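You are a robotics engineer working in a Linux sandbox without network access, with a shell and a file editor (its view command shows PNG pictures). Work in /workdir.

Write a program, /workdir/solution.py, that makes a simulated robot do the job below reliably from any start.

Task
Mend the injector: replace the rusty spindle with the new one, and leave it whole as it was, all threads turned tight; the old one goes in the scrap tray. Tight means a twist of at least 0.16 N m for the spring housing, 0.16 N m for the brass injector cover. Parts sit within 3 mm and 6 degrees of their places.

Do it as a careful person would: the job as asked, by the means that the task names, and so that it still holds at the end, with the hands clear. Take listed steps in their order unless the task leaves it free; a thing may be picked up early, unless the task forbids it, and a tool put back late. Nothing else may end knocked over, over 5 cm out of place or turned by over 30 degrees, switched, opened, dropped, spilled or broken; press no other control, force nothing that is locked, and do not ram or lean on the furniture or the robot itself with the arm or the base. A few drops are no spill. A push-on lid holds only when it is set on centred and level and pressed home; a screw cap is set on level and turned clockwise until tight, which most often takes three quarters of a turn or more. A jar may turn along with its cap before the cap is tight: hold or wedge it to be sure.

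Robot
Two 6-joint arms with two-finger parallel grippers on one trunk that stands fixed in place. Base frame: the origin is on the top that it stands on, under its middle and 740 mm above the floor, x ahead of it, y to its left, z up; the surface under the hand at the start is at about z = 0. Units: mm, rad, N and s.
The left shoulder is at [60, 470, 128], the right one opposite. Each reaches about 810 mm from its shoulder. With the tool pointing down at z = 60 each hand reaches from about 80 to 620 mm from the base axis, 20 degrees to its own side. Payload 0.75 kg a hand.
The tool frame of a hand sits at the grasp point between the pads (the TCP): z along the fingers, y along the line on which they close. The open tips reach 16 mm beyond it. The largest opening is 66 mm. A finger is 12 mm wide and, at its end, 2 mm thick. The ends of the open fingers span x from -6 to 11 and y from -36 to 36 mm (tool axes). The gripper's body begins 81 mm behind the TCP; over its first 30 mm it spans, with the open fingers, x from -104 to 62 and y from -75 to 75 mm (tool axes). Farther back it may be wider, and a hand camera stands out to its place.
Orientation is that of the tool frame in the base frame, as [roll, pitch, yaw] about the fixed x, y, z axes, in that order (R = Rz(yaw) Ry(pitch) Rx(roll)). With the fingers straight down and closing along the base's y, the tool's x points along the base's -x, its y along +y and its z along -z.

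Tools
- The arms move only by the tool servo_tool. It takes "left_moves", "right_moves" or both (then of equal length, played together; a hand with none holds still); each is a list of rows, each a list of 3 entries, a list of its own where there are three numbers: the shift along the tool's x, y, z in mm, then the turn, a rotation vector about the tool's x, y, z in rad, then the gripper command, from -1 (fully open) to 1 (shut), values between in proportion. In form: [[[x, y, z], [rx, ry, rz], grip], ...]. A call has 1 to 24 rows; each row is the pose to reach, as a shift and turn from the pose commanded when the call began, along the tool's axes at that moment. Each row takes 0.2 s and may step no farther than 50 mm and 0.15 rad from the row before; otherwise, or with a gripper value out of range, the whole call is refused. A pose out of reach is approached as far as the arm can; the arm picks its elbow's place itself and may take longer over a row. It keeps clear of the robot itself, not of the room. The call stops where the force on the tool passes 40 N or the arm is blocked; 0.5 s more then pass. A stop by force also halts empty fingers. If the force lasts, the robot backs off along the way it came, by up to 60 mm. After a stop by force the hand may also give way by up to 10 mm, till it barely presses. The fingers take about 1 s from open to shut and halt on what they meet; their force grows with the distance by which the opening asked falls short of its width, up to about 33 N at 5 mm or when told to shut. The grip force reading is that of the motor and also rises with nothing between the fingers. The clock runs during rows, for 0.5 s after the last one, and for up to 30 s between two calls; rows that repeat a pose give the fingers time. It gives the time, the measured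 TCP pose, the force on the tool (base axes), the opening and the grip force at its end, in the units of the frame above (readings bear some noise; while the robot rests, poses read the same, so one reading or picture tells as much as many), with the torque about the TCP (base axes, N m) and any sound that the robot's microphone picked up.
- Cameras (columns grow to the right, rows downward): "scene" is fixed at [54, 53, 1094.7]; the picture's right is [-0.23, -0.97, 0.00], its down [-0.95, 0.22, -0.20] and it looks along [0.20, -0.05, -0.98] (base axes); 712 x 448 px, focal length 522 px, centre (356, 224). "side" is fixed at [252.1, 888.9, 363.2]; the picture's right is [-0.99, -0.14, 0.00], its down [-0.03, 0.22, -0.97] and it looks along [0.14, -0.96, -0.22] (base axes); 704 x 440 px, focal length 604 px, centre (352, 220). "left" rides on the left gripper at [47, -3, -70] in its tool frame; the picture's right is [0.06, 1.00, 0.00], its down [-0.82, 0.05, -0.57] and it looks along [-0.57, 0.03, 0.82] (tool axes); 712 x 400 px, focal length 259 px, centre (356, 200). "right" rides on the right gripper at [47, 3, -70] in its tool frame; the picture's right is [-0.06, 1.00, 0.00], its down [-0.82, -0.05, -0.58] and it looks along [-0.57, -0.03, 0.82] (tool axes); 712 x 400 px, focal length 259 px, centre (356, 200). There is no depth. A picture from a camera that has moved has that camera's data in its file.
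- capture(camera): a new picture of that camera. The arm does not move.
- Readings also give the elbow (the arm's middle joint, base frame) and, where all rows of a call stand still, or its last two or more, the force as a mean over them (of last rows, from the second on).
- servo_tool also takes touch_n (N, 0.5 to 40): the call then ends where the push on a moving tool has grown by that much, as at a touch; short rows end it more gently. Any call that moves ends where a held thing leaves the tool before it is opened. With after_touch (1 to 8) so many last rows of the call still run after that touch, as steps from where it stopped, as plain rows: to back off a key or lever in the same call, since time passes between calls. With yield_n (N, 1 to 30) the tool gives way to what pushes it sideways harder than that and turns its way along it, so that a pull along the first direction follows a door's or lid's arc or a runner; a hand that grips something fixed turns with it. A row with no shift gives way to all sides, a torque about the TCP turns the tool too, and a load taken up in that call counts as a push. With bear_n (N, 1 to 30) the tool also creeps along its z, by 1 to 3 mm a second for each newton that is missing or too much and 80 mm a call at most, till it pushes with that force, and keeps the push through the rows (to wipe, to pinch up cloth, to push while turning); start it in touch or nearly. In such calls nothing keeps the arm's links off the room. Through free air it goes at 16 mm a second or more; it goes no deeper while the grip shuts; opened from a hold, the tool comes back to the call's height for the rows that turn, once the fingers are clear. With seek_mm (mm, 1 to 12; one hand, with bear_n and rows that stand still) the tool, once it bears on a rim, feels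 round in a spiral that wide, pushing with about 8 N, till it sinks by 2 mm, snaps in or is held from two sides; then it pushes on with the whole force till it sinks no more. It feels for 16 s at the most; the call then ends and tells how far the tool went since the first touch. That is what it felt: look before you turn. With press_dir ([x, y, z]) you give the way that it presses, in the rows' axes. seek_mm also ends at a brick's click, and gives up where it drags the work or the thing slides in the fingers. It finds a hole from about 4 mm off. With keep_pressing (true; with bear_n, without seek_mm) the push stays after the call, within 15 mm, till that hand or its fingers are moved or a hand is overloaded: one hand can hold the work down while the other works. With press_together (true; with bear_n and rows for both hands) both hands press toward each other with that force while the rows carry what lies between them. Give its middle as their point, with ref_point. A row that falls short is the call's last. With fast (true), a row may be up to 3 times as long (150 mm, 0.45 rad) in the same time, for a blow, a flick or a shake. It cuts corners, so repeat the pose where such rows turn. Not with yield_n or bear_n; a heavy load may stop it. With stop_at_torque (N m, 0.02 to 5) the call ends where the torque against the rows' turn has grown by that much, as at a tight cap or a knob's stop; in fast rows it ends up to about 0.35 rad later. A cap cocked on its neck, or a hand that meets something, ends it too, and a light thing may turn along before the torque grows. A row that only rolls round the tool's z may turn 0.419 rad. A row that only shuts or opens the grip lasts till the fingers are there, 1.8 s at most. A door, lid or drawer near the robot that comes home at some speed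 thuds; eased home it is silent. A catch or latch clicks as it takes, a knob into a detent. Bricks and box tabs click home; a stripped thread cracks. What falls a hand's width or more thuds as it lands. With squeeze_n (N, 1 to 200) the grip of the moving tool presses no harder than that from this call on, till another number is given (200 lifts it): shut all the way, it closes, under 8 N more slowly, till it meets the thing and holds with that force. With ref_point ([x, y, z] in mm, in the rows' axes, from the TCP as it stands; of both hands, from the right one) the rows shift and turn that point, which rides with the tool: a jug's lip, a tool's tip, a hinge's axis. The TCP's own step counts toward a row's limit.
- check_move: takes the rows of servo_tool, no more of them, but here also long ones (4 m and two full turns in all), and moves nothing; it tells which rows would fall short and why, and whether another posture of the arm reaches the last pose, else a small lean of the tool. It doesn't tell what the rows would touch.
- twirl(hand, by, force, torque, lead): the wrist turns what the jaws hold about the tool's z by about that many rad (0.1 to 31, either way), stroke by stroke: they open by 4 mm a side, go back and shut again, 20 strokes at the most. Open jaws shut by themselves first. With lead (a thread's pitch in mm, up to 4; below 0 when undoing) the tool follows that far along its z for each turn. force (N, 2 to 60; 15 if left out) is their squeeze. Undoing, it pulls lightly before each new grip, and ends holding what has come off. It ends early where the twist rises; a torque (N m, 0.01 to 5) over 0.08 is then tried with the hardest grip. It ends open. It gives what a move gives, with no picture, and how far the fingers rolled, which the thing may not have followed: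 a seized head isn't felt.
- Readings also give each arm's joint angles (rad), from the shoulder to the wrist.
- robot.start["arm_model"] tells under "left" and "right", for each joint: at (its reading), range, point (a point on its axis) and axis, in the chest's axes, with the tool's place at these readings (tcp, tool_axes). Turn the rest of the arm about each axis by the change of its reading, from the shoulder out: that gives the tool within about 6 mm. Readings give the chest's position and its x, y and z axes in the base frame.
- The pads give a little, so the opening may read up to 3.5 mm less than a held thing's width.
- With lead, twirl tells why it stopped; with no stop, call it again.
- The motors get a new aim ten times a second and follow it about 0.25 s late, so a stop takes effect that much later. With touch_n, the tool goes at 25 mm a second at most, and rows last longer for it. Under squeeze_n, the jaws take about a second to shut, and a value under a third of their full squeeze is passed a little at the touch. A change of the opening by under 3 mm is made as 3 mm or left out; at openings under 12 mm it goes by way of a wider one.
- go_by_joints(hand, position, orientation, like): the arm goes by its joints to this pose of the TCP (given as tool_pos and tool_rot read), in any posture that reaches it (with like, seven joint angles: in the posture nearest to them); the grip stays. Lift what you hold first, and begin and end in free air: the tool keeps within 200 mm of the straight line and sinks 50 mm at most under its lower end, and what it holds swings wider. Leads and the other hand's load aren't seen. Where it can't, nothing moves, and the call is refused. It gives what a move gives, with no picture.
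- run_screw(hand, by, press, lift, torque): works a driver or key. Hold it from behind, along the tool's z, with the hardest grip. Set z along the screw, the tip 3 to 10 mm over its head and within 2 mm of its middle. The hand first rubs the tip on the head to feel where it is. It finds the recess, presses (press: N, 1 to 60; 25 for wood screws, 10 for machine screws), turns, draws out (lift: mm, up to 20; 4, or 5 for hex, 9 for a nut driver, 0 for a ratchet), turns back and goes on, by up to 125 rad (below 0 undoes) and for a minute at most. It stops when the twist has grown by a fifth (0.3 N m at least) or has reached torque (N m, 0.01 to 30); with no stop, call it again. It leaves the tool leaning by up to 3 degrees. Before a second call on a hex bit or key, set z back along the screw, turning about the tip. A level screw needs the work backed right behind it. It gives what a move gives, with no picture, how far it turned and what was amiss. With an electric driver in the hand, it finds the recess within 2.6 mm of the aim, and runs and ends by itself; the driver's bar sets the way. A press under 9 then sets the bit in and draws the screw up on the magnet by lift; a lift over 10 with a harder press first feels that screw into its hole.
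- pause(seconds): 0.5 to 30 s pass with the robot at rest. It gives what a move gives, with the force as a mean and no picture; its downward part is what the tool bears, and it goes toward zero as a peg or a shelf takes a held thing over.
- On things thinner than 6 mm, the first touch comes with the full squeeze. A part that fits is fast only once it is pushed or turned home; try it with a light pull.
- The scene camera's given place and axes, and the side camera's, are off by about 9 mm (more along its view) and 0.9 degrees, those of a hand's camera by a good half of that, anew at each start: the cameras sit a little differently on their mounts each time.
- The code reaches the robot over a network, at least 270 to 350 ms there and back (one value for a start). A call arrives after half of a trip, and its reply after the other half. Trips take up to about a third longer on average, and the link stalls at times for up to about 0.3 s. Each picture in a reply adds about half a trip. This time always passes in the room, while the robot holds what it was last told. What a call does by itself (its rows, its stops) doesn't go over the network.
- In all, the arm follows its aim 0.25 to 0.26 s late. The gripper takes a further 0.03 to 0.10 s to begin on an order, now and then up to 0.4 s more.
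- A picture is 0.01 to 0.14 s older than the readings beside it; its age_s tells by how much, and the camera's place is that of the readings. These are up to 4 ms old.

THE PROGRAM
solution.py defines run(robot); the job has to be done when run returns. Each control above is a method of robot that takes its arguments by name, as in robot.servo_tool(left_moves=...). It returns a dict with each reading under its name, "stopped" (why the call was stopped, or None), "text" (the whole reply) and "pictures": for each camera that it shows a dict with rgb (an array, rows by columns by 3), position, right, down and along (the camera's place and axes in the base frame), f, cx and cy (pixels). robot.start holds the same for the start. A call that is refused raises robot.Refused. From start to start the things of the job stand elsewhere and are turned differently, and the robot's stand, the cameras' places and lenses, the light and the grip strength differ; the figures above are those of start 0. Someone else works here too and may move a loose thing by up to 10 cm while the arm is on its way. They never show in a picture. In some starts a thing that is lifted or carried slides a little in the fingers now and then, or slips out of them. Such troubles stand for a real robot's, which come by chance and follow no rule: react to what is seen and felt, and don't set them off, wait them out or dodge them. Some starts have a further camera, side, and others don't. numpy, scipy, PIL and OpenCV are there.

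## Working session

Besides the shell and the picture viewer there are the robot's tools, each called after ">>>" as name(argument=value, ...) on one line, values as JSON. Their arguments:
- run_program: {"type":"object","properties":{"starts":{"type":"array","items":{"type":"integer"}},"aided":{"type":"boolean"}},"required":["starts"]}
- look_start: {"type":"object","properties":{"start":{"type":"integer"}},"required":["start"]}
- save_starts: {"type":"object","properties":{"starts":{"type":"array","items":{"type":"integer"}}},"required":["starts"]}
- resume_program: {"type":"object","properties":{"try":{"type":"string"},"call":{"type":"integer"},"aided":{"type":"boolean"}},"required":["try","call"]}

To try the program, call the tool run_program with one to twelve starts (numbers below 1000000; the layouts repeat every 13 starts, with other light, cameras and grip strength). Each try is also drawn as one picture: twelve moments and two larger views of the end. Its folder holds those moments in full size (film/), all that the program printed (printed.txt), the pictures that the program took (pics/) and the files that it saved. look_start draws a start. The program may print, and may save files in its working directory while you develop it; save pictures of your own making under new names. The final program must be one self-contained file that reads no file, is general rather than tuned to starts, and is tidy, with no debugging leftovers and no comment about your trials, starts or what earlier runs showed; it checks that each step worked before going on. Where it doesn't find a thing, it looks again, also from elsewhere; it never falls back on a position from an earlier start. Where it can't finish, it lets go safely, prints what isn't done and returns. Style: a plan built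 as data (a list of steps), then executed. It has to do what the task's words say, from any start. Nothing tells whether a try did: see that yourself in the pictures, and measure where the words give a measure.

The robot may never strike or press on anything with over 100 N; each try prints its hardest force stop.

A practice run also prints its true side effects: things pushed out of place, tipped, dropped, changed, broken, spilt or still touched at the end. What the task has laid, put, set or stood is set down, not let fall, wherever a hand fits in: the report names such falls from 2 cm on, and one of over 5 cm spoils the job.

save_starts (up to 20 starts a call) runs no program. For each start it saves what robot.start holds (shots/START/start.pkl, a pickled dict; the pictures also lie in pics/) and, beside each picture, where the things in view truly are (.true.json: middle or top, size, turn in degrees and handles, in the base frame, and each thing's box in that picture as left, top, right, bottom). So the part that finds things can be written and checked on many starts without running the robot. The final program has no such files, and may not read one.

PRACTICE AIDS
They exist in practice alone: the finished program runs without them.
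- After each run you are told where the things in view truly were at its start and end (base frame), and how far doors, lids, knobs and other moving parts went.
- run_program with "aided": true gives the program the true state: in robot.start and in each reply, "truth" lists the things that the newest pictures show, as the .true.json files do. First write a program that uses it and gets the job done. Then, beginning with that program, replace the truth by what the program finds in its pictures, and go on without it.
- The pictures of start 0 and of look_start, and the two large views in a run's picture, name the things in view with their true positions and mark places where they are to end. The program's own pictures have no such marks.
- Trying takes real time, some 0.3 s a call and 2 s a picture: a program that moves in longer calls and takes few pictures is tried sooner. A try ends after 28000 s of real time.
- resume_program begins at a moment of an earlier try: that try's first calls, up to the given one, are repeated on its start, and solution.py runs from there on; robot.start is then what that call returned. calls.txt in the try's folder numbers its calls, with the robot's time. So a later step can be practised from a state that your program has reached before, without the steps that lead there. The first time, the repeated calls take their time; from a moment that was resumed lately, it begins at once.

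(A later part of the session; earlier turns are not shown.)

```bash
cd /workdir && ls -la . src dev runs && cat dev/build.sh && wc -l src/* && cat src/10_base.py src/05_dbg.txt
```

```text
.:
total 9168
drwxr-xr-x  8 agent agent    4096 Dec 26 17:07 .
drwxr-xr-x 22 root  root     4096 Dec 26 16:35 ..
drwxr-xr-x  2 agent agent    4096 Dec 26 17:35 dev
-rw-r--r--  1 agent agent 3270195 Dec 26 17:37 m0.png
-rw-r--r--  1 agent agent 2969699 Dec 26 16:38 m1.png
-rw-r--r--  1 agent agent 3057492 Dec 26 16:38 m2.png
drwxr-xr-x  2 agent agent    4096 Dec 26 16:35 pics
drwxr-xr-x 29 agent agent    4096 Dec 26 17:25 runs
drwxr-xr-x 22 agent agent    4096 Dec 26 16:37 shots
-rw-r--r--  1 agent agent   39392 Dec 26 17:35 solution.py
drwxr-xr-x  2 agent agent    4096 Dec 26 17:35 src
drwxr-xr-x  3 agent agent    4096 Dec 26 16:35 start0
-rw-r--r--  1 agent agent     743 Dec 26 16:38 t1.py
-rw-r--r--  1 agent agent     285 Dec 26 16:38 t2.py

dev:
total 108460
drwxr-xr-x 2 agent agent     4096 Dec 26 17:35 .
drwxr-xr-x 8 agent agent     4096 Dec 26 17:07 ..
-rw-r--r-- 1 agent agent  1403065 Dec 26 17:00 O9_0.pkl
-rw-r--r-- 1 agent agent  1929424 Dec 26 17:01 O9_12.pkl
-rw-r--r-- 1 agent agent  1678912 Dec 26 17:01 O9_13.pkl
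-rw-r--r-- 1 agent agent  1037934 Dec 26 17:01 O9_6.pkl
-rw-r--r-- 1 agent agent 15455705 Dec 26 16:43 V3.pkl
-rw-r--r-- 1 agent agent 22339261 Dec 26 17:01 V9_0.pkl
-rw-r--r-- 1 agent agent 22339167 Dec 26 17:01 V9_12.pkl
-rw-r--r-- 1 agent agent 22338823 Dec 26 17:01 V9_13.pkl
-rw-r--r-- 1 agent agent 22339627 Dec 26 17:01 V9_6.pkl
-rw-r--r-- 1 agent agent      545 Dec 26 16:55 an1.py
-rw-r--r-- 1 agent agent     1088 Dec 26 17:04 an2.py
-rw-r--r-- 1 agent agent     3497 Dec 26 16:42 ba0.py
-rw-r--r-- 1 agent agent     3023 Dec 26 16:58 ba1.py
-rwxr-xr-x 1 agent agent      315 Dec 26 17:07 build.sh
-rw-r--r-- 1 agent agent      576 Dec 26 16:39 e1.py
-rw-r--r-- 1 agent agent      659 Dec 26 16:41 e2.py
-rw-r--r-- 1 agent agent      976 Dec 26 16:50 e3.py
-rw-r--r-- 1 agent agent      964 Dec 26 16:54 e4.py
-rw-r--r-- 1 agent agent      972 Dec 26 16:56 e5.py
-rw-r--r-- 1 agent agent     2386 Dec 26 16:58 fitk.py
-rw-r--r-- 1 agent agent     2153 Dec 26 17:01 fitk2.py
-rw-r--r-- 1 agent agent      889 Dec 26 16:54 k0.py
-rw-r--r-- 1 agent agent      902 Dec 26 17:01 kin.py
-rw-r--r-- 1 agent agent     3121 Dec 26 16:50 lib0.py
-rw-r--r-- 1 agent agent      684 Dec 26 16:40 mont.py
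-rw-r--r-- 1 agent agent      537 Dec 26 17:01 ov.py
-rw-r--r-- 1 agent agent     1404 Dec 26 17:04 ov2.py
-rw-r--r-- 1 agent agent     1757 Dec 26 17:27 shapes0.py
-rw-r--r-- 1 agent agent    39392 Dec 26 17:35 sol.py
-rw-r--r-- 1 agent agent     1752 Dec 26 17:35 t0.py
-rw-r--r-- 1 agent agent     1090 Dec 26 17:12 t1.py
-rw-r--r-- 1 agent agent     2471 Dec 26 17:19 t2.py
-rw-r--r-- 1 agent agent      812 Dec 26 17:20 t3.py
-rw-r--r-- 1 agent agent     1325 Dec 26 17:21 t4.py
-rw-r--r-- 1 agent agent     2872 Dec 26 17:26 t5.py
-rw-r--r-- 1 agent agent     2245 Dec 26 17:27 t6.py
-rw-r--r-- 1 agent agent     1608 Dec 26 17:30 t7.py
-rw-r--r-- 1 agent agent     1357 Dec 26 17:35 t8.py
-rw-r--r-- 1 agent agent     1888 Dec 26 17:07 x1.py
-rw-r--r-- 1 agent agent     6775 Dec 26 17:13 x2.py
-rw-r--r-- 1 agent agent     1120 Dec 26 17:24 x3.py
-rw-r--r-- 1 agent agent     1464 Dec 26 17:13 xh.py

runs:
total 116
drwxr-xr-x 29 agent agent 4096 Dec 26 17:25 .
drwxr-xr-x  8 agent agent 4096 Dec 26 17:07 ..
drwxr-xr-x  4 agent agent 4096 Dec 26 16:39 002_start7
drwxr-xr-x  4 agent agent 4096 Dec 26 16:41 003_start0
drwxr-xr-x  4 agent agent 4096 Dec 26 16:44 004_start0
drwxr-xr-x  4 agent agent 4096 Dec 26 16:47 005_start0
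drwxr-xr-x  4 agent agent 4096 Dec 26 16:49 006_start0
drwxr-xr-x  4 agent agent 4096 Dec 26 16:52 007_start0
drwxr-xr-x  4 agent agent 4096 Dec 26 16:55 008_start0
drwxr-xr-x  4 agent agent 4096 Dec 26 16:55 008_start1
drwxr-xr-x  4 agent agent 4096 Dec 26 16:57 009_start0
drwxr-xr-x  4 agent agent 4096 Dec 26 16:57 009_start12
drwxr-xr-x  4 agent agent 4096 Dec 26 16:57 009_start13
drwxr-xr-x  4 agent agent 4096 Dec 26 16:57 009_start6
drwxr-xr-x  4 agent agent 4096 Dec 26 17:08 010_start0
drwxr-xr-x  4 agent agent 4096 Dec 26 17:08 010_start12
drwxr-xr-x  4 agent agent 4096 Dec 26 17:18 011_start0
drwxr-xr-x  4 agent agent 4096 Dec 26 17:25 012_start1
drwxr-xr-x  4 agent agent 4096 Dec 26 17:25 012_start10
drwxr-xr-x  4 agent agent 4096 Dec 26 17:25 012_start11
drwxr-xr-x  4 agent agent 4096 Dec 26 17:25 012_start12
drwxr-xr-x  4 agent agent 4096 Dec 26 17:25 012_start2
drwxr-xr-x  4 agent agent 4096 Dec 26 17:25 012_start3
drwxr-xr-x  4 agent agent 4096 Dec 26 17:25 012_start4
drwxr-xr-x  4 agent agent 4096 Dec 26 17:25 012_start5
drwxr-xr-x  4 agent agent 4096 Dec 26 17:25 012_start6
drwxr-xr-x  4 agent agent 4096 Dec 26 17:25 012_start7
drwxr-xr-x  4 agent agent 4096 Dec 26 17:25 012_start8
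drwxr-xr-x  4 agent agent 4096 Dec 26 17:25 012_start9

src:
total 64
drwxr-xr-x 2 agent agent 4096 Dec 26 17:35 .
drwxr-xr-x 8 agent agent 4096 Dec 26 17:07 ..
-rw-r--r-- 1 agent agent  213 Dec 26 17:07 05_dbg.txt
-rw-r--r-- 1 agent agent 3946 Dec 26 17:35 10_base.py
-rw-r--r-- 1 agent agent 9038 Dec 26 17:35 20_view.py
-rw-r--r-- 1 agent agent 6017 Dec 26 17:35 25_fit.py
-rw-r--r-- 1 agent agent 9452 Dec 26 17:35 30_arm.py
-rw-r--r-- 1 agent agent 5802 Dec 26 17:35 40_things.py
-rw-r--r-- 1 agent agent 4924 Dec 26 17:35 50_find.py
#!/bin/bash
# usage: build.sh [experiment file]
cd /workdir/src
{ cat 10_base.py 05_dbg.txt; for f in [2-9]*.py; do cat $f; done; for f in "$@"; do cat /workdir/dev/$f; done; } > /workdir/solution.py
cp /workdir/solution.py /workdir/dev/sol.py
python3 -c "import ast;ast.parse(open('/workdir/solution.py').read())"
    5 src/05_dbg.txt
  140 src/10_base.py
  165 src/20_view.py
  116 src/25_fit.py
  203 src/30_arm.py
  107 src/40_things.py
   92 src/50_find.py
  828 total
"""Replace the rusty spindle of the injector with the new one.

The arm first calibrates itself and its hand camera on the grain of the bench.  Every part is then
found, measured in the hand and checked in its place by fitting its outline to hand pictures.
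Units are mm, rad, N and s; the bench top is z = 0.
"""
import itertools
from dataclasses import dataclass

import cv2
import numpy as np
from scipy.optimize import least_squares
from scipy.spatial import ConvexHull
from scipy.spatial.transform import Rotation


class Trouble(Exception):
    """A step did not work out; the message tells why."""


# ---------------------------------------------------------------- geometry

EX, EY, EZ = np.eye(3)
DOWN = np.diag([-1.0, 1.0, -1.0])


def turn(vector):
    return Rotation.from_rotvec(vector).as_matrix()


def turn_of(matrix):
    return Rotation.from_matrix(matrix).as_rotvec()


def about_z(angle):
    c, s = np.cos(angle), np.sin(angle)
    return np.array([[c, -s, 0], [s, c, 0], [0, 0, 1.0]])


def about_y(angle):
    c, s = np.cos(angle), np.sin(angle)
    return np.array([[c, 0, s], [0, 1.0, 0], [-s, 0, c]])


def length(v):
    return np.linalg.norm(v, axis=-1)


def unit(v):
    v = np.asarray(v, float)
    return v / np.maximum(length(v), 1e-9)[..., None]


def heading(angle):
    return np.array([np.cos(angle), np.sin(angle), 0.0])


def angle_between(a, b):
    return float(np.arctan2(length(np.cross(a, b)), a @ b))


def swing(a, b):
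    """The shortest turn that takes the direction a to the direction b."""
    pivot = np.cross(a, b)
    if length(pivot) < 1e-9:
        pivot = np.cross(a, EX if abs(a[0]) < 0.9 else EY)
    return turn(unit(pivot) * angle_between(a, b))


def grid(*axes):
    return np.stack(np.meshgrid(*axes, indexing="ij"), -1).reshape(-1, len(axes)).astype(float)


def spread(half, step):
    count = int(round(half / step))
    return np.arange(-count, count + 1) * step


@dataclass
class Pose:
    """A frame: its origin p and its axes, the columns of R."""
    p: np.ndarray
    R: np.ndarray

    @property
    def axis(self):
        return self.R[:, 2]

    def __matmul__(self, other):
        return Pose(self.p + self.R @ other.p, self.R @ other.R)

    def inverse(self):
        return Pose(-self.R.T @ self.p, self.R.T)

    def outer(self, points):
        return np.asarray(points, float) @ self.R.T + self.p

    def inner(self, points):
        return (np.asarray(points, float) - self.p) @ self.R

    def moved(self, shift):
        return Pose(self.p + shift, self.R)


def standing(x, y, z=0.0, yaw=0.0):
    return Pose(np.array([x, y, z], float), about_z(yaw))



def ring(radius, z, x=0.0, y=0.0, count=12):
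    return np.array([[x, y, z] + radius * heading(2 * np.pi * k / count) for k in range(count)])


def drum(radius, low, high, x=0.0, y=0.0):
    return np.vstack([ring(radius, low, x, y), ring(radius, high, x, y)])


class Solids:
    """Convex pieces, each given by its corners."""

    def __init__(self, pieces):
        self.pieces = pieces
        faces = [np.unique(ConvexHull(corners).equations.round(4), axis=0) for corners in pieces]
        self.starts = np.cumsum([0] + [len(f) for f in faces[:-1]])
        self.faces = np.vstack(faces)

    def beyond(self, points):
        return points @ self.faces[:, :3].T + self.faces[:, 3]

    def distance(self, points):
        return np.maximum.reduceat(self.beyond(points), self.starts, -1).min(-1)

    def hide(self, points, eye):
        """Which of the points they hide from the eye."""
        near, far = self.beyond(points) + 1, self.beyond(eye) + 1
        crossing = near / np.where(np.abs(near - far) < 1e-6, 1e-6, near - far)
        enter = np.maximum.reduceat(np.where(far < near + 1e-6, crossing, 0), self.starts, -1)
        leave = np.minimum.reduceat(np.where(far < near + 1e-6, 1, crossing), self.starts, -1)
        return (np.maximum(enter, 0) < np.minimum(leave, 1)).any(-1)

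import pickle as _pickle, time as _time
np.set_printoptions(suppress=True, precision=2, linewidth=200)
_T0=_time.time()
def trace(*a):
    print(*[('%.2f'%x if isinstance(x,float) else x) for x in a], flush=True)
```

```bash
cd /workdir && cat src/20_view.py
```

```text
# ---------------------------------------------------------------- pictures

# Convex pieces of a finger as (x, y outward from its pad, z) in the tool frame.
FINGER_PIECES = (
    [(x, y, z) for xs, ys, z in (((-3, 9), (0, 2.5), 16.5), ((-33, 21), (0, 15), -42)) for x in xs for y in ys],
    [(x, y, z) for xs, ys, z in (((-20, 22), (0, 18), -38), ((-33, 29), (0, 30), -47), ((-25, 25), (0, 70), -64))
     for x in xs for y in ys])


def sample(image, pixels, outside=0.0):
    """The image's values at the given pixel positions (last axis: column, row)."""
    flat = np.asarray(pixels, np.float32).reshape(-1, 2)
    padded = np.zeros(((len(flat) // 1000 + 1) * 1000, 2), np.float32)
    padded[:len(flat)] = np.clip(flat, -1e4, 1e4)
    values = cv2.remap(image, padded.reshape(-1, 1000, 2), None, cv2.INTER_LINEAR,
                       borderMode=cv2.BORDER_CONSTANT, borderValue=outside)
    return values.reshape((-1,) + image.shape[2:])[:len(flat)].reshape(pixels.shape[:-1] + image.shape[2:])


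class View:
    """A picture with the pose of its camera."""

    def __init__(self, picture, camera):
        self.rgb = np.ascontiguousarray(picture["rgb"], np.uint8)
        self.camera = camera
        self.f = float(picture["f"])
        self.centre = np.array([picture["cx"], picture["cy"]], float) - 0.5
        self.clear = np.zeros(self.rgb.shape[:2], np.float32)
        self.clear[2:-2, 2:-2] = 1
        self.arm = self.q = self.tool = None
        self.maps = {}

    def project(self, points):
        local = self.camera.inner(points)
        return local[..., :2] / np.maximum(local[..., 2:], 3.0) * self.f + self.centre

    def rays(self, pixels):
        flat = (np.asarray(pixels, float) - self.centre) / self.f
        return np.concatenate([flat, np.ones(flat.shape[:-1] + (1,))], -1)

    def hide_fingers(self, width):
        for piece, side in itertools.product(FINGER_PIECES, (1, -1)):
            corners = (np.array(piece) + [0, width / 2 + 0.2, 0]) * [1, side, 1]
            pixels = np.round(self.project(self.tool.outer(corners))).astype(np.int32)
            cv2.fillConvexPoly(self.clear, cv2.convexHull(pixels), 0)

    def plan_view(self, image, corner, size, scale, height=0.0):
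        """The image laid out on a level plane; column u, row v shows the point corner + scale * (u, v)."""
        lens = np.array([[self.f, 0, self.centre[0]], [0, self.f, self.centre[1]], [0, 0, 1]])
        plane = np.c_[EX * scale, EY * scale, np.r_[corner, height] - self.camera.p]
        homography = lens @ self.camera.R.T @ plane
        flat = cv2.warpPerspective(image, homography, size, flags=cv2.INTER_LINEAR | cv2.WARP_INVERSE_MAP)
        u, v = np.arange(size[0]), np.arange(size[1])[:, None]
        flat[homography[2, 0] * u + homography[2, 1] * v + homography[2, 2] <= 1] = 0
        return flat

    def uncovered(self, solids):
        """Where the picture shows neither the fingers nor the solids."""
        free = self.clear.copy()
        for corners in solids.pieces:
            if self.camera.inner(corners)[:, 2].min() > 5:
                cv2.fillConvexPoly(free, cv2.convexHull(np.round(self.project(corners)).astype(np.int32)), 0)
        return free

    def tinted(self, tint):
        """From 0 to 1: how far each pixel differs from the bench's wood in the way of the tint."""
        if tint not in self.maps:
            redness, blueness, low, high = tint
            red, green, blue = np.moveaxis(np.log((self.rgb + np.float32(8)) / (self.arm.wood + 8)), -1, 0)
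            amount = (redness * (red - green) + blueness * (blue - green) - low) / (high - low)
            self.maps[tint] = (np.clip(amount, 0, 1) * np.clip(3 * green + 4.5, 0, 1)).astype(np.float32)
        return self.maps[tint]

    def gradients(self, blur):
        """Products gx gx, gx gy, gy gy of the colour gradients, which tell how strong an edge is in any direction."""
        if ("edges", blur) not in self.maps:
            logs = cv2.GaussianBlur(np.log(self.rgb.astype(np.float32) + 25), (0, 0), blur)
            mix = np.array([[0.4, 0.4, 0.2], [1.5, -1.5, 0], [0.6, 0.6, -1.2]], np.float32)
            channels = cv2.transform(logs, mix)
            gx, gy = (cv2.Sobel(channels, -1, *order) * (np.hypot(blur, 1.2) / 8) for order in ((1, 0), (0, 1)))
            self.maps["edges", blur] = np.dstack([(gx * gx).sum(2), (gx * gy).sum(2), (gy * gy).sum(2)])
        return self.maps["edges", blur]

    def edge_strength(self, pixels, normals, blur):
        """From 0 to 1: how clearly the picture has an edge with the given normal at each position."""
        xx, xy, yy = np.moveaxis(sample(self.gradients(blur), pixels), -1, 0)
        across = xx * normals[..., 0] ** 2 + 2 * xy * normals[..., 0] * normals[..., 1] + yy * normals[..., 1] ** 2
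        strength = np.sqrt(np.maximum(across - 3 * (xx + yy - across), 0))
        return strength / (strength + 0.1)


# ---------------------------------------------------------------- calibration

def grain_features(view):
    """Distinct spots of the bench's grain: their pixels and descriptors."""
    if "grain" not in view.maps:
        scale = np.clip(view.camera.p[2] / 300, 0.7, 1.2)
        ahead = view.camera.p[:2] + view.camera.axis[:2] * min(view.camera.p[2], 300) * 0.7
        corner = ahead - 330 * scale
        flat = view.plan_view(view.rgb, corner, (660, 660), scale)
        usable = view.plan_view(view.clear, corner, (660, 660), scale) > 0.99
        usable = cv2.erode(usable.astype(np.uint8), np.ones((9, 9), np.uint8))
        grey = cv2.cvtColor(flat, cv2.COLOR_RGB2GRAY)
        grey = cv2.convertScaleAbs(grey, alpha=130 / max(np.median(grey[usable > 0]), 20) if usable.any() else 1)
        points, descriptors = cv2.SIFT_create(1500, contrastThreshold=0.015).detectAndCompute(grey, usable)
        places = np.array([point.pt for point in points]).reshape(-1, 2) * scale + corner
        view.maps["grain"] = (places, view.project(np.c_[places, np.zeros(len(places))]), descriptors)
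    return view.maps["grain"]


def shared_grain(first, second):
    """Pixels in two views that show the same spots of the bench top."""
    (places_a, pixels_a, marks_a), (places_b, pixels_b, marks_b) = grain_features(first), grain_features(second)
    none = np.zeros((0, 2)), np.zeros((0, 2))
    if min(len(places_a), len(places_b)) < 20:
        return none
    pairs = np.array([(best.queryIdx, best.trainIdx)
                      for best, runner_up in cv2.BFMatcher().knnMatch(marks_a, marks_b, k=2)
                      if best.distance < 0.75 * runner_up.distance], int).reshape(-1, 2)
    pairs = pairs[length(places_a[pairs[:, 0]] - places_b[pairs[:, 1]]) < 70]
    if len(pairs) < 15:
        return none
    a, b = pixels_a[pairs[:, 0]], pixels_b[pairs[:, 1]]
    agreeing = cv2.findHomography(a, b, cv2.RANSAC, 1.5)[1]
    if agreeing is None or agreeing.sum() < 15:
        return none
    return a[agreeing.ravel() > 0], b[agreeing.ravel() > 0]


def calibrate(arm, views):
    """Find the arm's errors that make the views agree on the bench top.  Other arms' views stay as they are."""
    matches = [(i, j, *shared_grain(views[i], views[j])) for i, j in itertools.combinations(range(len(views)), 2)
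               if arm in (views[i].arm, views[j].arm)]
    matches = [(i, j, a[::len(a) // 80 + 1], b[::len(a) // 80 + 1]) for i, j, a, b in matches if len(a)]
    if len(matches) < 10:
        return False
    first, second = (np.concatenate([np.full(len(match[2]), match[k]) for match in matches]) for k in (0, 1))
    rays = np.concatenate([views[i].rays(a) for i, _, a, _ in matches])
    seen = np.concatenate([views[j].rays(b)[:, :2] for _, j, _, b in matches])

    def misfit(scaled):
        cameras = [arm.camera_at(view.q, scaled * arm.ERROR_SIZES) if view.arm is arm else view.camera
                   for view in views]
        p, R = np.array([camera.p for camera in cameras]), np.array([camera.R for camera in cameras])
        out = np.einsum("nab,nb->na", R[first], rays)
        spots = p[first] - out * (p[first, 2] / out[:, 2])[:, None]
        local = np.einsum("nab,na->nb", R[second], spots - p[second])
        return np.r_[((local[:, :2] / local[:, 2:] - seen) * views[0].f / 2).ravel(), scaled]

    scaled = arm.errors / arm.ERROR_SIZES
    for tolerance in (3.0, 0.3):
        scaled = least_squares(misfit, scaled, loss="soft_l1", f_scale=tolerance, max_nfev=40).x
    typical = 2 * np.median(length(misfit(scaled)[:-len(scaled)].reshape(-1, 2)))
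    trace("calibrate", len(matches), len(rays), typical, scaled * arm.ERROR_SIZES * np.where(arm.ERROR_SIZES < 1, 1e3, 1))
    if typical > 1.2:
        return False
    arm.errors = scaled * arm.ERROR_SIZES
    arm.wood = np.median(np.vstack([sample(cv2.blur(views[j].rgb, (15, 15)), b)
                                    for _, j, _, b in matches if views[j].arm is arm]), 0)
    for view in views:
        if view.arm is arm:
            view.camera, view.tool = arm.camera_at(view.q), arm.tool_at(view.q)
    return True
```

```bash
cd /workdir && cat src/25_fit.py src/30_arm.py
```

```text
# ---------------------------------------------------------------- outlines

class Shape:
    """What a thing looks like in its own frame: round drums (low z, high z, radius), circles and straight edges."""

    def __init__(self, step, drums=(), circles=(), edges=()):
        self.step = step
        self.drums = np.array(drums, float).reshape(-1, 3)
        points, tangents = [np.zeros((0, 3))], [np.zeros((0, 3))]
        for x, y, z, radius in circles:
            out = ring(1, 0, count=max(int(2 * np.pi * radius / step), 10))
            points.append([x, y, z] + radius * out)
            tangents.append(np.cross(EZ, out))
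        for a, b in np.array(edges, float).reshape(-1, 2, 3):
            points.append(np.linspace(a, b, int(length(b - a) / step) + 2))
            tangents.append(np.tile(unit(b - a), (len(points[-1]), 1)))
        self.points, self.tangents = np.vstack(points), np.vstack(tangents)

    def hides(self, points, eye):
        """Which of the points (own frame) it hides from the eye."""
        low, high, radius = self.drums.T[:, :, None]
        ray = eye - points
        rise = np.where(np.abs(ray[:, 2]) < 1e-6, 1e-6, ray[:, 2])
        ends = np.array([(low + 0.3 - points[:, 2]) / rise, (high - 0.3 - points[:, 2]) / rise])
        first, last = np.maximum(ends.min(0), 0), np.minimum(ends.max(0), 1)
        x, y = points[:, 0], points[:, 1]
        nearest = np.clip(-(x * ray[:, 0] + y * ray[:, 1]) / (length(ray[:, :2]) ** 2 + 1e-9), first, last)
        return ((first < last) & (np.hypot(x + nearest * ray[:, 0], y + nearest * ray[:, 1]) < radius - 0.3)).any(0)

    def outline(self, eye):
        """Points and tangents of the edges that an eye (own frame) sees."""
        points, tangents = [self.points], [self.tangents]
        distance, bearing = length(eye[:2]), np.arctan2(eye[1], eye[0])
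        for (low, high, radius), side in itertools.product(self.drums, (1, -1)):
            if distance > radius + 5 and high - low > 3:
                heights = np.linspace(low + 1, high - 1, int((high - low) / self.step) + 1)
                points.append(radius * heading(bearing + side * np.arccos(radius / distance)) + heights[:, None] * EZ)
                tangents.append(np.tile(EZ, (len(heights), 1)))
        points, tangents = np.vstack(points), np.vstack(tangents)
        seen = ~self.hides(points, eye)
        return points[seen], tangents[seen]


def traced(shape, pose, view, solids):
    """The outline's points that a view shows, with their pixels and the normals there."""
    points, tangents = shape.outline(pose.inner(view.camera.p))
    places = pose.outer(points)
    pixels = view.project(places)
    along = view.project(pose.outer(points + 0.5 * tangents)) - pixels
    seen = (sample(view.clear, pixels) > 0.99) & (view.camera.inner(places)[:, 2] > 20)
    seen[seen] = ~solids.hide(places[seen], view.camera.p)
    return points[seen], pixels[seen], unit(along[seen])[:, ::-1] * [1, -1]


@dataclass
class Fit:
    pose: Pose
    support: float
    extent: int


def fit_outline(shape, pose, views, solids, frame, freedom, rounds=7):
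    """Move a shape from a first guess to where its outline lies on the views' edges.

    freedom is the expected error of the guess, as shifts along and turns about the axes of frame."""
    free = np.flatnonzero(freedom)
    sizes = np.array(freedom, float)[free]
    local = frame.inverse() @ pose

    def posed(scaled):
        change = np.zeros(6)
        change[free] = scaled * sizes
        return frame @ Pose(change[:3], turn(change[3:])) @ local

    def measure(scaled, offsets, blur):
        """For each outline point, how the freedoms move it along its normal, and the edges along that normal."""
        now, nudged = posed(scaled), [posed(scaled + 0.01 * e) for e in np.eye(len(free))]
        slopes, strengths = [], []
        for view in views:
            points, pixels, normals = traced(shape, now, view, solids)
            slopes.append(np.array([((view.project(other.outer(points)) - pixels) * normals).sum(1) / 0.01
                                    for other in nudged]).T)
            across = pixels[:, None] + offsets[:, None] * normals[:, None]
            strengths.append(view.edge_strength(across, normals[:, None], blur))
        return np.vstack(slopes), np.vstack(strengths)

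    scaled = np.zeros(len(free))
    slopes = measure(scaled, np.zeros(1), 1.0)[0]
    if len(slopes) < 12:
        return Fit(pose, 0.0, len(slopes))
    sway = np.sqrt((slopes ** 2).mean(0))
    gap = 1.0
    while np.prod(2 * np.round(2.2 * sway / gap) + 1) > 6000:
        gap *= 1.2
    trials = grid(*[spread(2.2, gap / max(s, 1e-6)) for s in sway])
    reach = np.ceil(min(np.abs(slopes).sum(1).max() * 2.5, 90)) + 1
    slopes, strengths = measure(scaled, spread(reach, 1), 1.0 if gap < 2 else 2.0)
    keep = np.arange(0, len(slopes), len(slopes) // 500 + 1)
    columns = np.clip(np.round(trials @ slopes[keep].T) + reach, 0, 2 * reach).astype(int)
    scaled = trials[np.argmax(strengths[keep, columns].mean(1) - 0.004 * (trials ** 2).sum(1))]
    offsets = spread(5, 0.5)
    for slack in np.maximum(np.geomspace(2.0, 0.5, rounds), 0.7):
        slopes, strengths = measure(scaled, offsets, 0.8)
        if len(slopes) < 12:
            return Fit(pose, 0.0, len(slopes))
        before, middle, after = strengths[:, :-2], strengths[:, 1:-1], strengths[:, 2:]
        peaks = middle * (middle > before) * (middle >= after)
        places = offsets[1:-1] + 0.25 * (after - before) / np.maximum(2 * middle - before - after, 1e-6) * (peaks > 0)
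        weights = peaks ** 2 * np.exp(-0.5 * (places / slack) ** 2)
        weights /= weights.sum(1, keepdims=True) + 0.04
        trust = min(1.0, 150 / len(slopes))
        normal = trust * (slopes.T * weights.sum(1)) @ slopes + np.eye(len(free))
        scaled = scaled + np.linalg.solve(normal, trust * slopes.T @ (weights * places).sum(1) - scaled)
    return Fit(posed(scaled), float(weights.sum(1).mean()), len(slopes))

# ---------------------------------------------------------------- the arm

UPPER_ARM = np.array([59.55, 0.0, 300.0])
FOREARM = 300.0
HAND = 199.75
JOINT_LOW = np.array([-3.0, -1.7, 0.45, -2.9, 0.3, -2.98])
JOINT_HIGH = np.array([3.0, 1.17, 3.0, 2.9, 2.13, 2.98])
# How far a joint's command is ahead of the joint while it slides backward or forward.
LAG_BACK = np.array([-2.0, -24.0, -6.5, -3.0, -4.0, -3.0]) * 1e-3
LAG_FORTH = np.array([2.0, 3.0, 6.5, 3.0, 4.0, 3.0]) * 1e-3
FULL_OPENING = 66.0


def arm_frames(q):
    """Elbow, wrist and tool pose for the joint angles q, seen from the shoulder."""
    R = about_z(q[0]) @ about_y(q[1])
    elbow = R @ UPPER_ARM
    R = R @ about_y(q[2])
    wrist = elbow + R[:, 2] * FOREARM
    R = R @ about_z(q[3]) @ about_y(q[4]) @ about_z(q[5])
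    return elbow, wrist, Pose(wrist + R[:, 2] * HAND, R)


def joints_for(tool):
    """Joint angles (elbow up, wrist bent forward) for a tool pose seen from the shoulder."""
    wrist = tool.p - tool.axis * HAND
    upper, crook = length(UPPER_ARM), np.arctan2(UPPER_ARM[0], UPPER_ARM[2])
    cosine = np.clip((wrist @ wrist - upper ** 2 - FOREARM ** 2) / (2 * upper * FOREARM), -1, 1)
    bend = np.arccos(cosine)
    waist = np.arctan2(wrist[1], wrist[0])
    shoulder = (np.arctan2(np.hypot(*wrist[:2]), wrist[2]) - crook
                - np.arctan2(FOREARM * np.sin(bend), upper + FOREARM * cosine))
    M = (about_z(waist) @ about_y(shoulder + bend + crook)).T @ tool.R
    return np.array([waist, shoulder, bend + crook, np.arctan2(M[1, 2], M[0, 2]),
                     np.arccos(np.clip(M[2, 2], -1, 1)), np.arctan2(M[2, 1], -M[2, 0])])


def within_limits(q):
    return bool(np.all((q > JOINT_LOW) & (q < JOINT_HIGH)))


def picture_pose(picture):
    axes = np.array([picture["right"], picture["down"], picture["along"]], float).T
    return Pose(np.array(picture["position"], float), Rotation.from_matrix(axes).as_matrix())


class Arm:
    """One arm.  Poses given to it and taken from it are true ones, as far as it is calibrated."""

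    # Expected size of the errors: joint zeros, camera turn, camera shift, base lean, base shift.
    ERROR_SIZES = np.array([0.02] + [0.04] * 4 + [0.02] + [0.01] * 3 + [7.0] * 3 + [0.003] * 2 + [2.0] * 2)

    def __init__(self, robot, side):
        self.robot, self.side = robot, side
        self.shoulder = np.array(robot.start["chest position"]) + robot.start["arm_model"][side]["point"][1]
        self.errors = np.zeros(len(self.ERROR_SIZES))
        self.wood = None
        self.lag = np.zeros(6)
        self.opening = FULL_OPENING
        self.read(robot.start)
        self.mount = self.read_tool().inverse() @ picture_pose(robot.start["pictures"][side])
        self.home = self.q.copy()

    # -- where it is

    def read(self, reply):
        self.reply = reply
        self.q = joints_for(self.read_tool().moved(-self.shoulder))
        self.width = float(reply[self.side + "_grip_width"])

    def read_tool(self):
        return Pose(np.array(self.reply[self.side + "_tool_pos"], float),
                    Rotation.from_euler("xyz", self.reply[self.side + "_tool_rot"]).as_matrix())

    def base(self, errors=None):
        errors = self.errors if errors is None else errors
        return Pose(self.shoulder + [errors[14], errors[15], 0], turn([errors[12], errors[13], 0]))

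    def tool_at(self, q, errors=None):
        errors = self.errors if errors is None else errors
        return self.base(errors) @ arm_frames(q + errors[:6])[2]

    def camera_at(self, q, errors=None):
        errors = self.errors if errors is None else errors
        return self.tool_at(q, errors) @ Pose(self.mount.p + errors[9:12], turn(errors[6:9]) @ self.mount.R)

    @property
    def tool(self):
        return self.tool_at(self.q)

    def joints(self, tool):
        return joints_for(self.base().inverse() @ tool) - self.errors[:6]

    def twist(self):
        """The torque read about the tool's z."""
        return float(np.array(self.reply[self.side + "_wrist_torque"]) @ self.tool.axis)

    def look(self):
        picture = self.robot.capture(camera=self.side)["pictures"][self.side]
        q = joints_for((picture_pose(picture) @ self.mount.inverse()).moved(-self.shoulder))
        view = View(picture, self.camera_at(q))
        view.arm, view.q, view.tool = self, q, self.tool_at(q)
        view.hide_fingers(self.width)
        return view

    # -- moving

    def send(self, aims, free=True, **options):
        """Command a run of joint angles.  In free air the lag is known to stay within its band."""
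        start = self.q + self.lag
        origin = arm_frames(start)[2].inverse()
        grip = float(np.clip(1 - 2 * self.opening / FULL_OPENING, -1, 1))
        poses = [origin @ arm_frames(aim)[2] for aim in aims]
        turns = [turn_of(pose.R) for pose in poses]
        rows = [[pose.p.tolist(), vector.tolist(), grip] for pose, vector in zip(poses, turns)]
        self.read(self.robot.servo_tool(**{self.side + "_moves": rows}, **options))
        stopped = self.reply["stopped"]
        self.lag = aims[-1] - self.q
        if stopped:
            self.lag = np.zeros(6)
        elif free:
            self.lag = np.clip(self.lag, LAG_BACK, LAG_FORTH)
        return stopped

    def follow(self, path, pace, free=True):
        """Run along a path of joint angles at up to pace mm a row, leading each joint by its friction."""
        path = np.vstack([self.q, path])
        poses = [arm_frames(q)[2] for q in path]
        gaps = [max(length(b.p - a.p), 300 * length(turn_of(a.R.T @ b.R)), 1e-6)
                for a, b in zip(poses, poses[1:])]
        way = np.r_[0, np.cumsum(gaps)]
        count = int(np.ceil(way[-1] / pace))
        marks = np.arange(1, count + 1) * way[-1] / count
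        if count > 2:
            marks = np.r_[marks[0] / 3, marks[:-1], way[-1] - marks[0] / 3, way[-1]]
        points = np.array([np.interp(marks, way, column) for column in path.T]).T
        for chunk in np.array_split(points, -(-len(points) // 24)):
            lag, last, aims = self.lag, self.q, []
            moving = np.abs(chunk - self.q).max(0) > 4e-4
            for q in chunk:
                ahead = np.where(q > last, LAG_FORTH, LAG_BACK)
                lag = np.where(moving, lag + np.clip(400 * np.abs(q - last), 0, 1) * (ahead - lag), lag)
                aims.append(q + lag)
                last = q
            stopped = self.send(self.thinned(aims), free)
            if stopped:
                raise Trouble(f"the {self.side} arm was stopped: {stopped}")

    def thinned(self, aims):
        """The aims, with a halfway point before the first if that is too long a step."""
        step = arm_frames(self.q + self.lag)[2].inverse() @ arm_frames(aims[0])[2]
        if len(aims) < 24 and (length(step.p) > 40 or length(turn_of(step.R)) > 0.12):
            return [(self.q + self.lag + aims[0]) / 2] + aims
        return aims

    def line(self, start, goal):
        """Joint angles along the straight line between two tool poses."""
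        vector = turn_of(goal.R @ start.R.T)
        count = int(max(length(goal.p - start.p) / 12, length(vector) / 0.08)) + 1
        return np.array([self.joints(Pose(start.p + (goal.p - start.p) * k, turn(vector * k) @ start.R))
                         for k in np.arange(1, count + 1) / count])

    def glide(self, goal, pace=12, free=True):
        path = self.line(self.tool, goal)
        if np.abs(np.diff(np.vstack([self.q, path]), axis=0)).max() > 0.5:
            raise Trouble(f"the {self.side} arm cannot go straight there")
        self.follow(path, pace, free)

    def settle(self, goal, point=(0, 0, 16), across=0.6, along=1.2, lean=0.015, tries=7):
        """Nudge single joints till a point of the tool (in its frame) is where the goal pose has it."""
        target = goal.outer(point)
        scale = np.array([across, across, along, lean, lean, 0.05])

        def miss(q):
            tool = self.tool_at(q)
            return np.r_[target - tool.outer(point), turn_of(goal.R @ tool.R.T)] / scale

        for _ in range(tries):
            error = miss(self.q)
            if length(error[:2]) < 1 and np.abs(error[2:]).max() < 1:
                return True
            effect = np.array([error - miss(self.q + 1e-3 * e) for e in np.eye(6)]).T / 1e-3
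            options = []
            for chosen in itertools.product([False, True], repeat=6):
                chosen = np.array(chosen)
                if chosen.any():
                    step = np.zeros(6)
                    step[chosen] = np.linalg.lstsq(effect[:, chosen], error, rcond=None)[0]
                    slack = np.where(step > 0, LAG_FORTH, LAG_BACK) - self.lag
                    scatter = chosen * (1.2e-3 + 0.1 * np.abs(slack)) * length(effect.T)
                    options.append((np.sum((error - effect @ step) ** 2) + np.sum(scatter ** 2),
                                    step + chosen * slack))
            change = min(options, key=lambda option: option[0])[1]
            count = int(np.abs(change).max() / 0.03) + 2
            if self.send([self.q + self.lag + change * (k + 1) / count for k in range(count)]):
                raise Trouble(f"the {self.side} arm was stopped: {self.reply['stopped']}")
        return length(miss(self.q)[:3]) < 2

    def grip(self, opening, **options):
        self.opening = opening
        return self.send([self.q + self.lag] * 2, free=False, **options)
```

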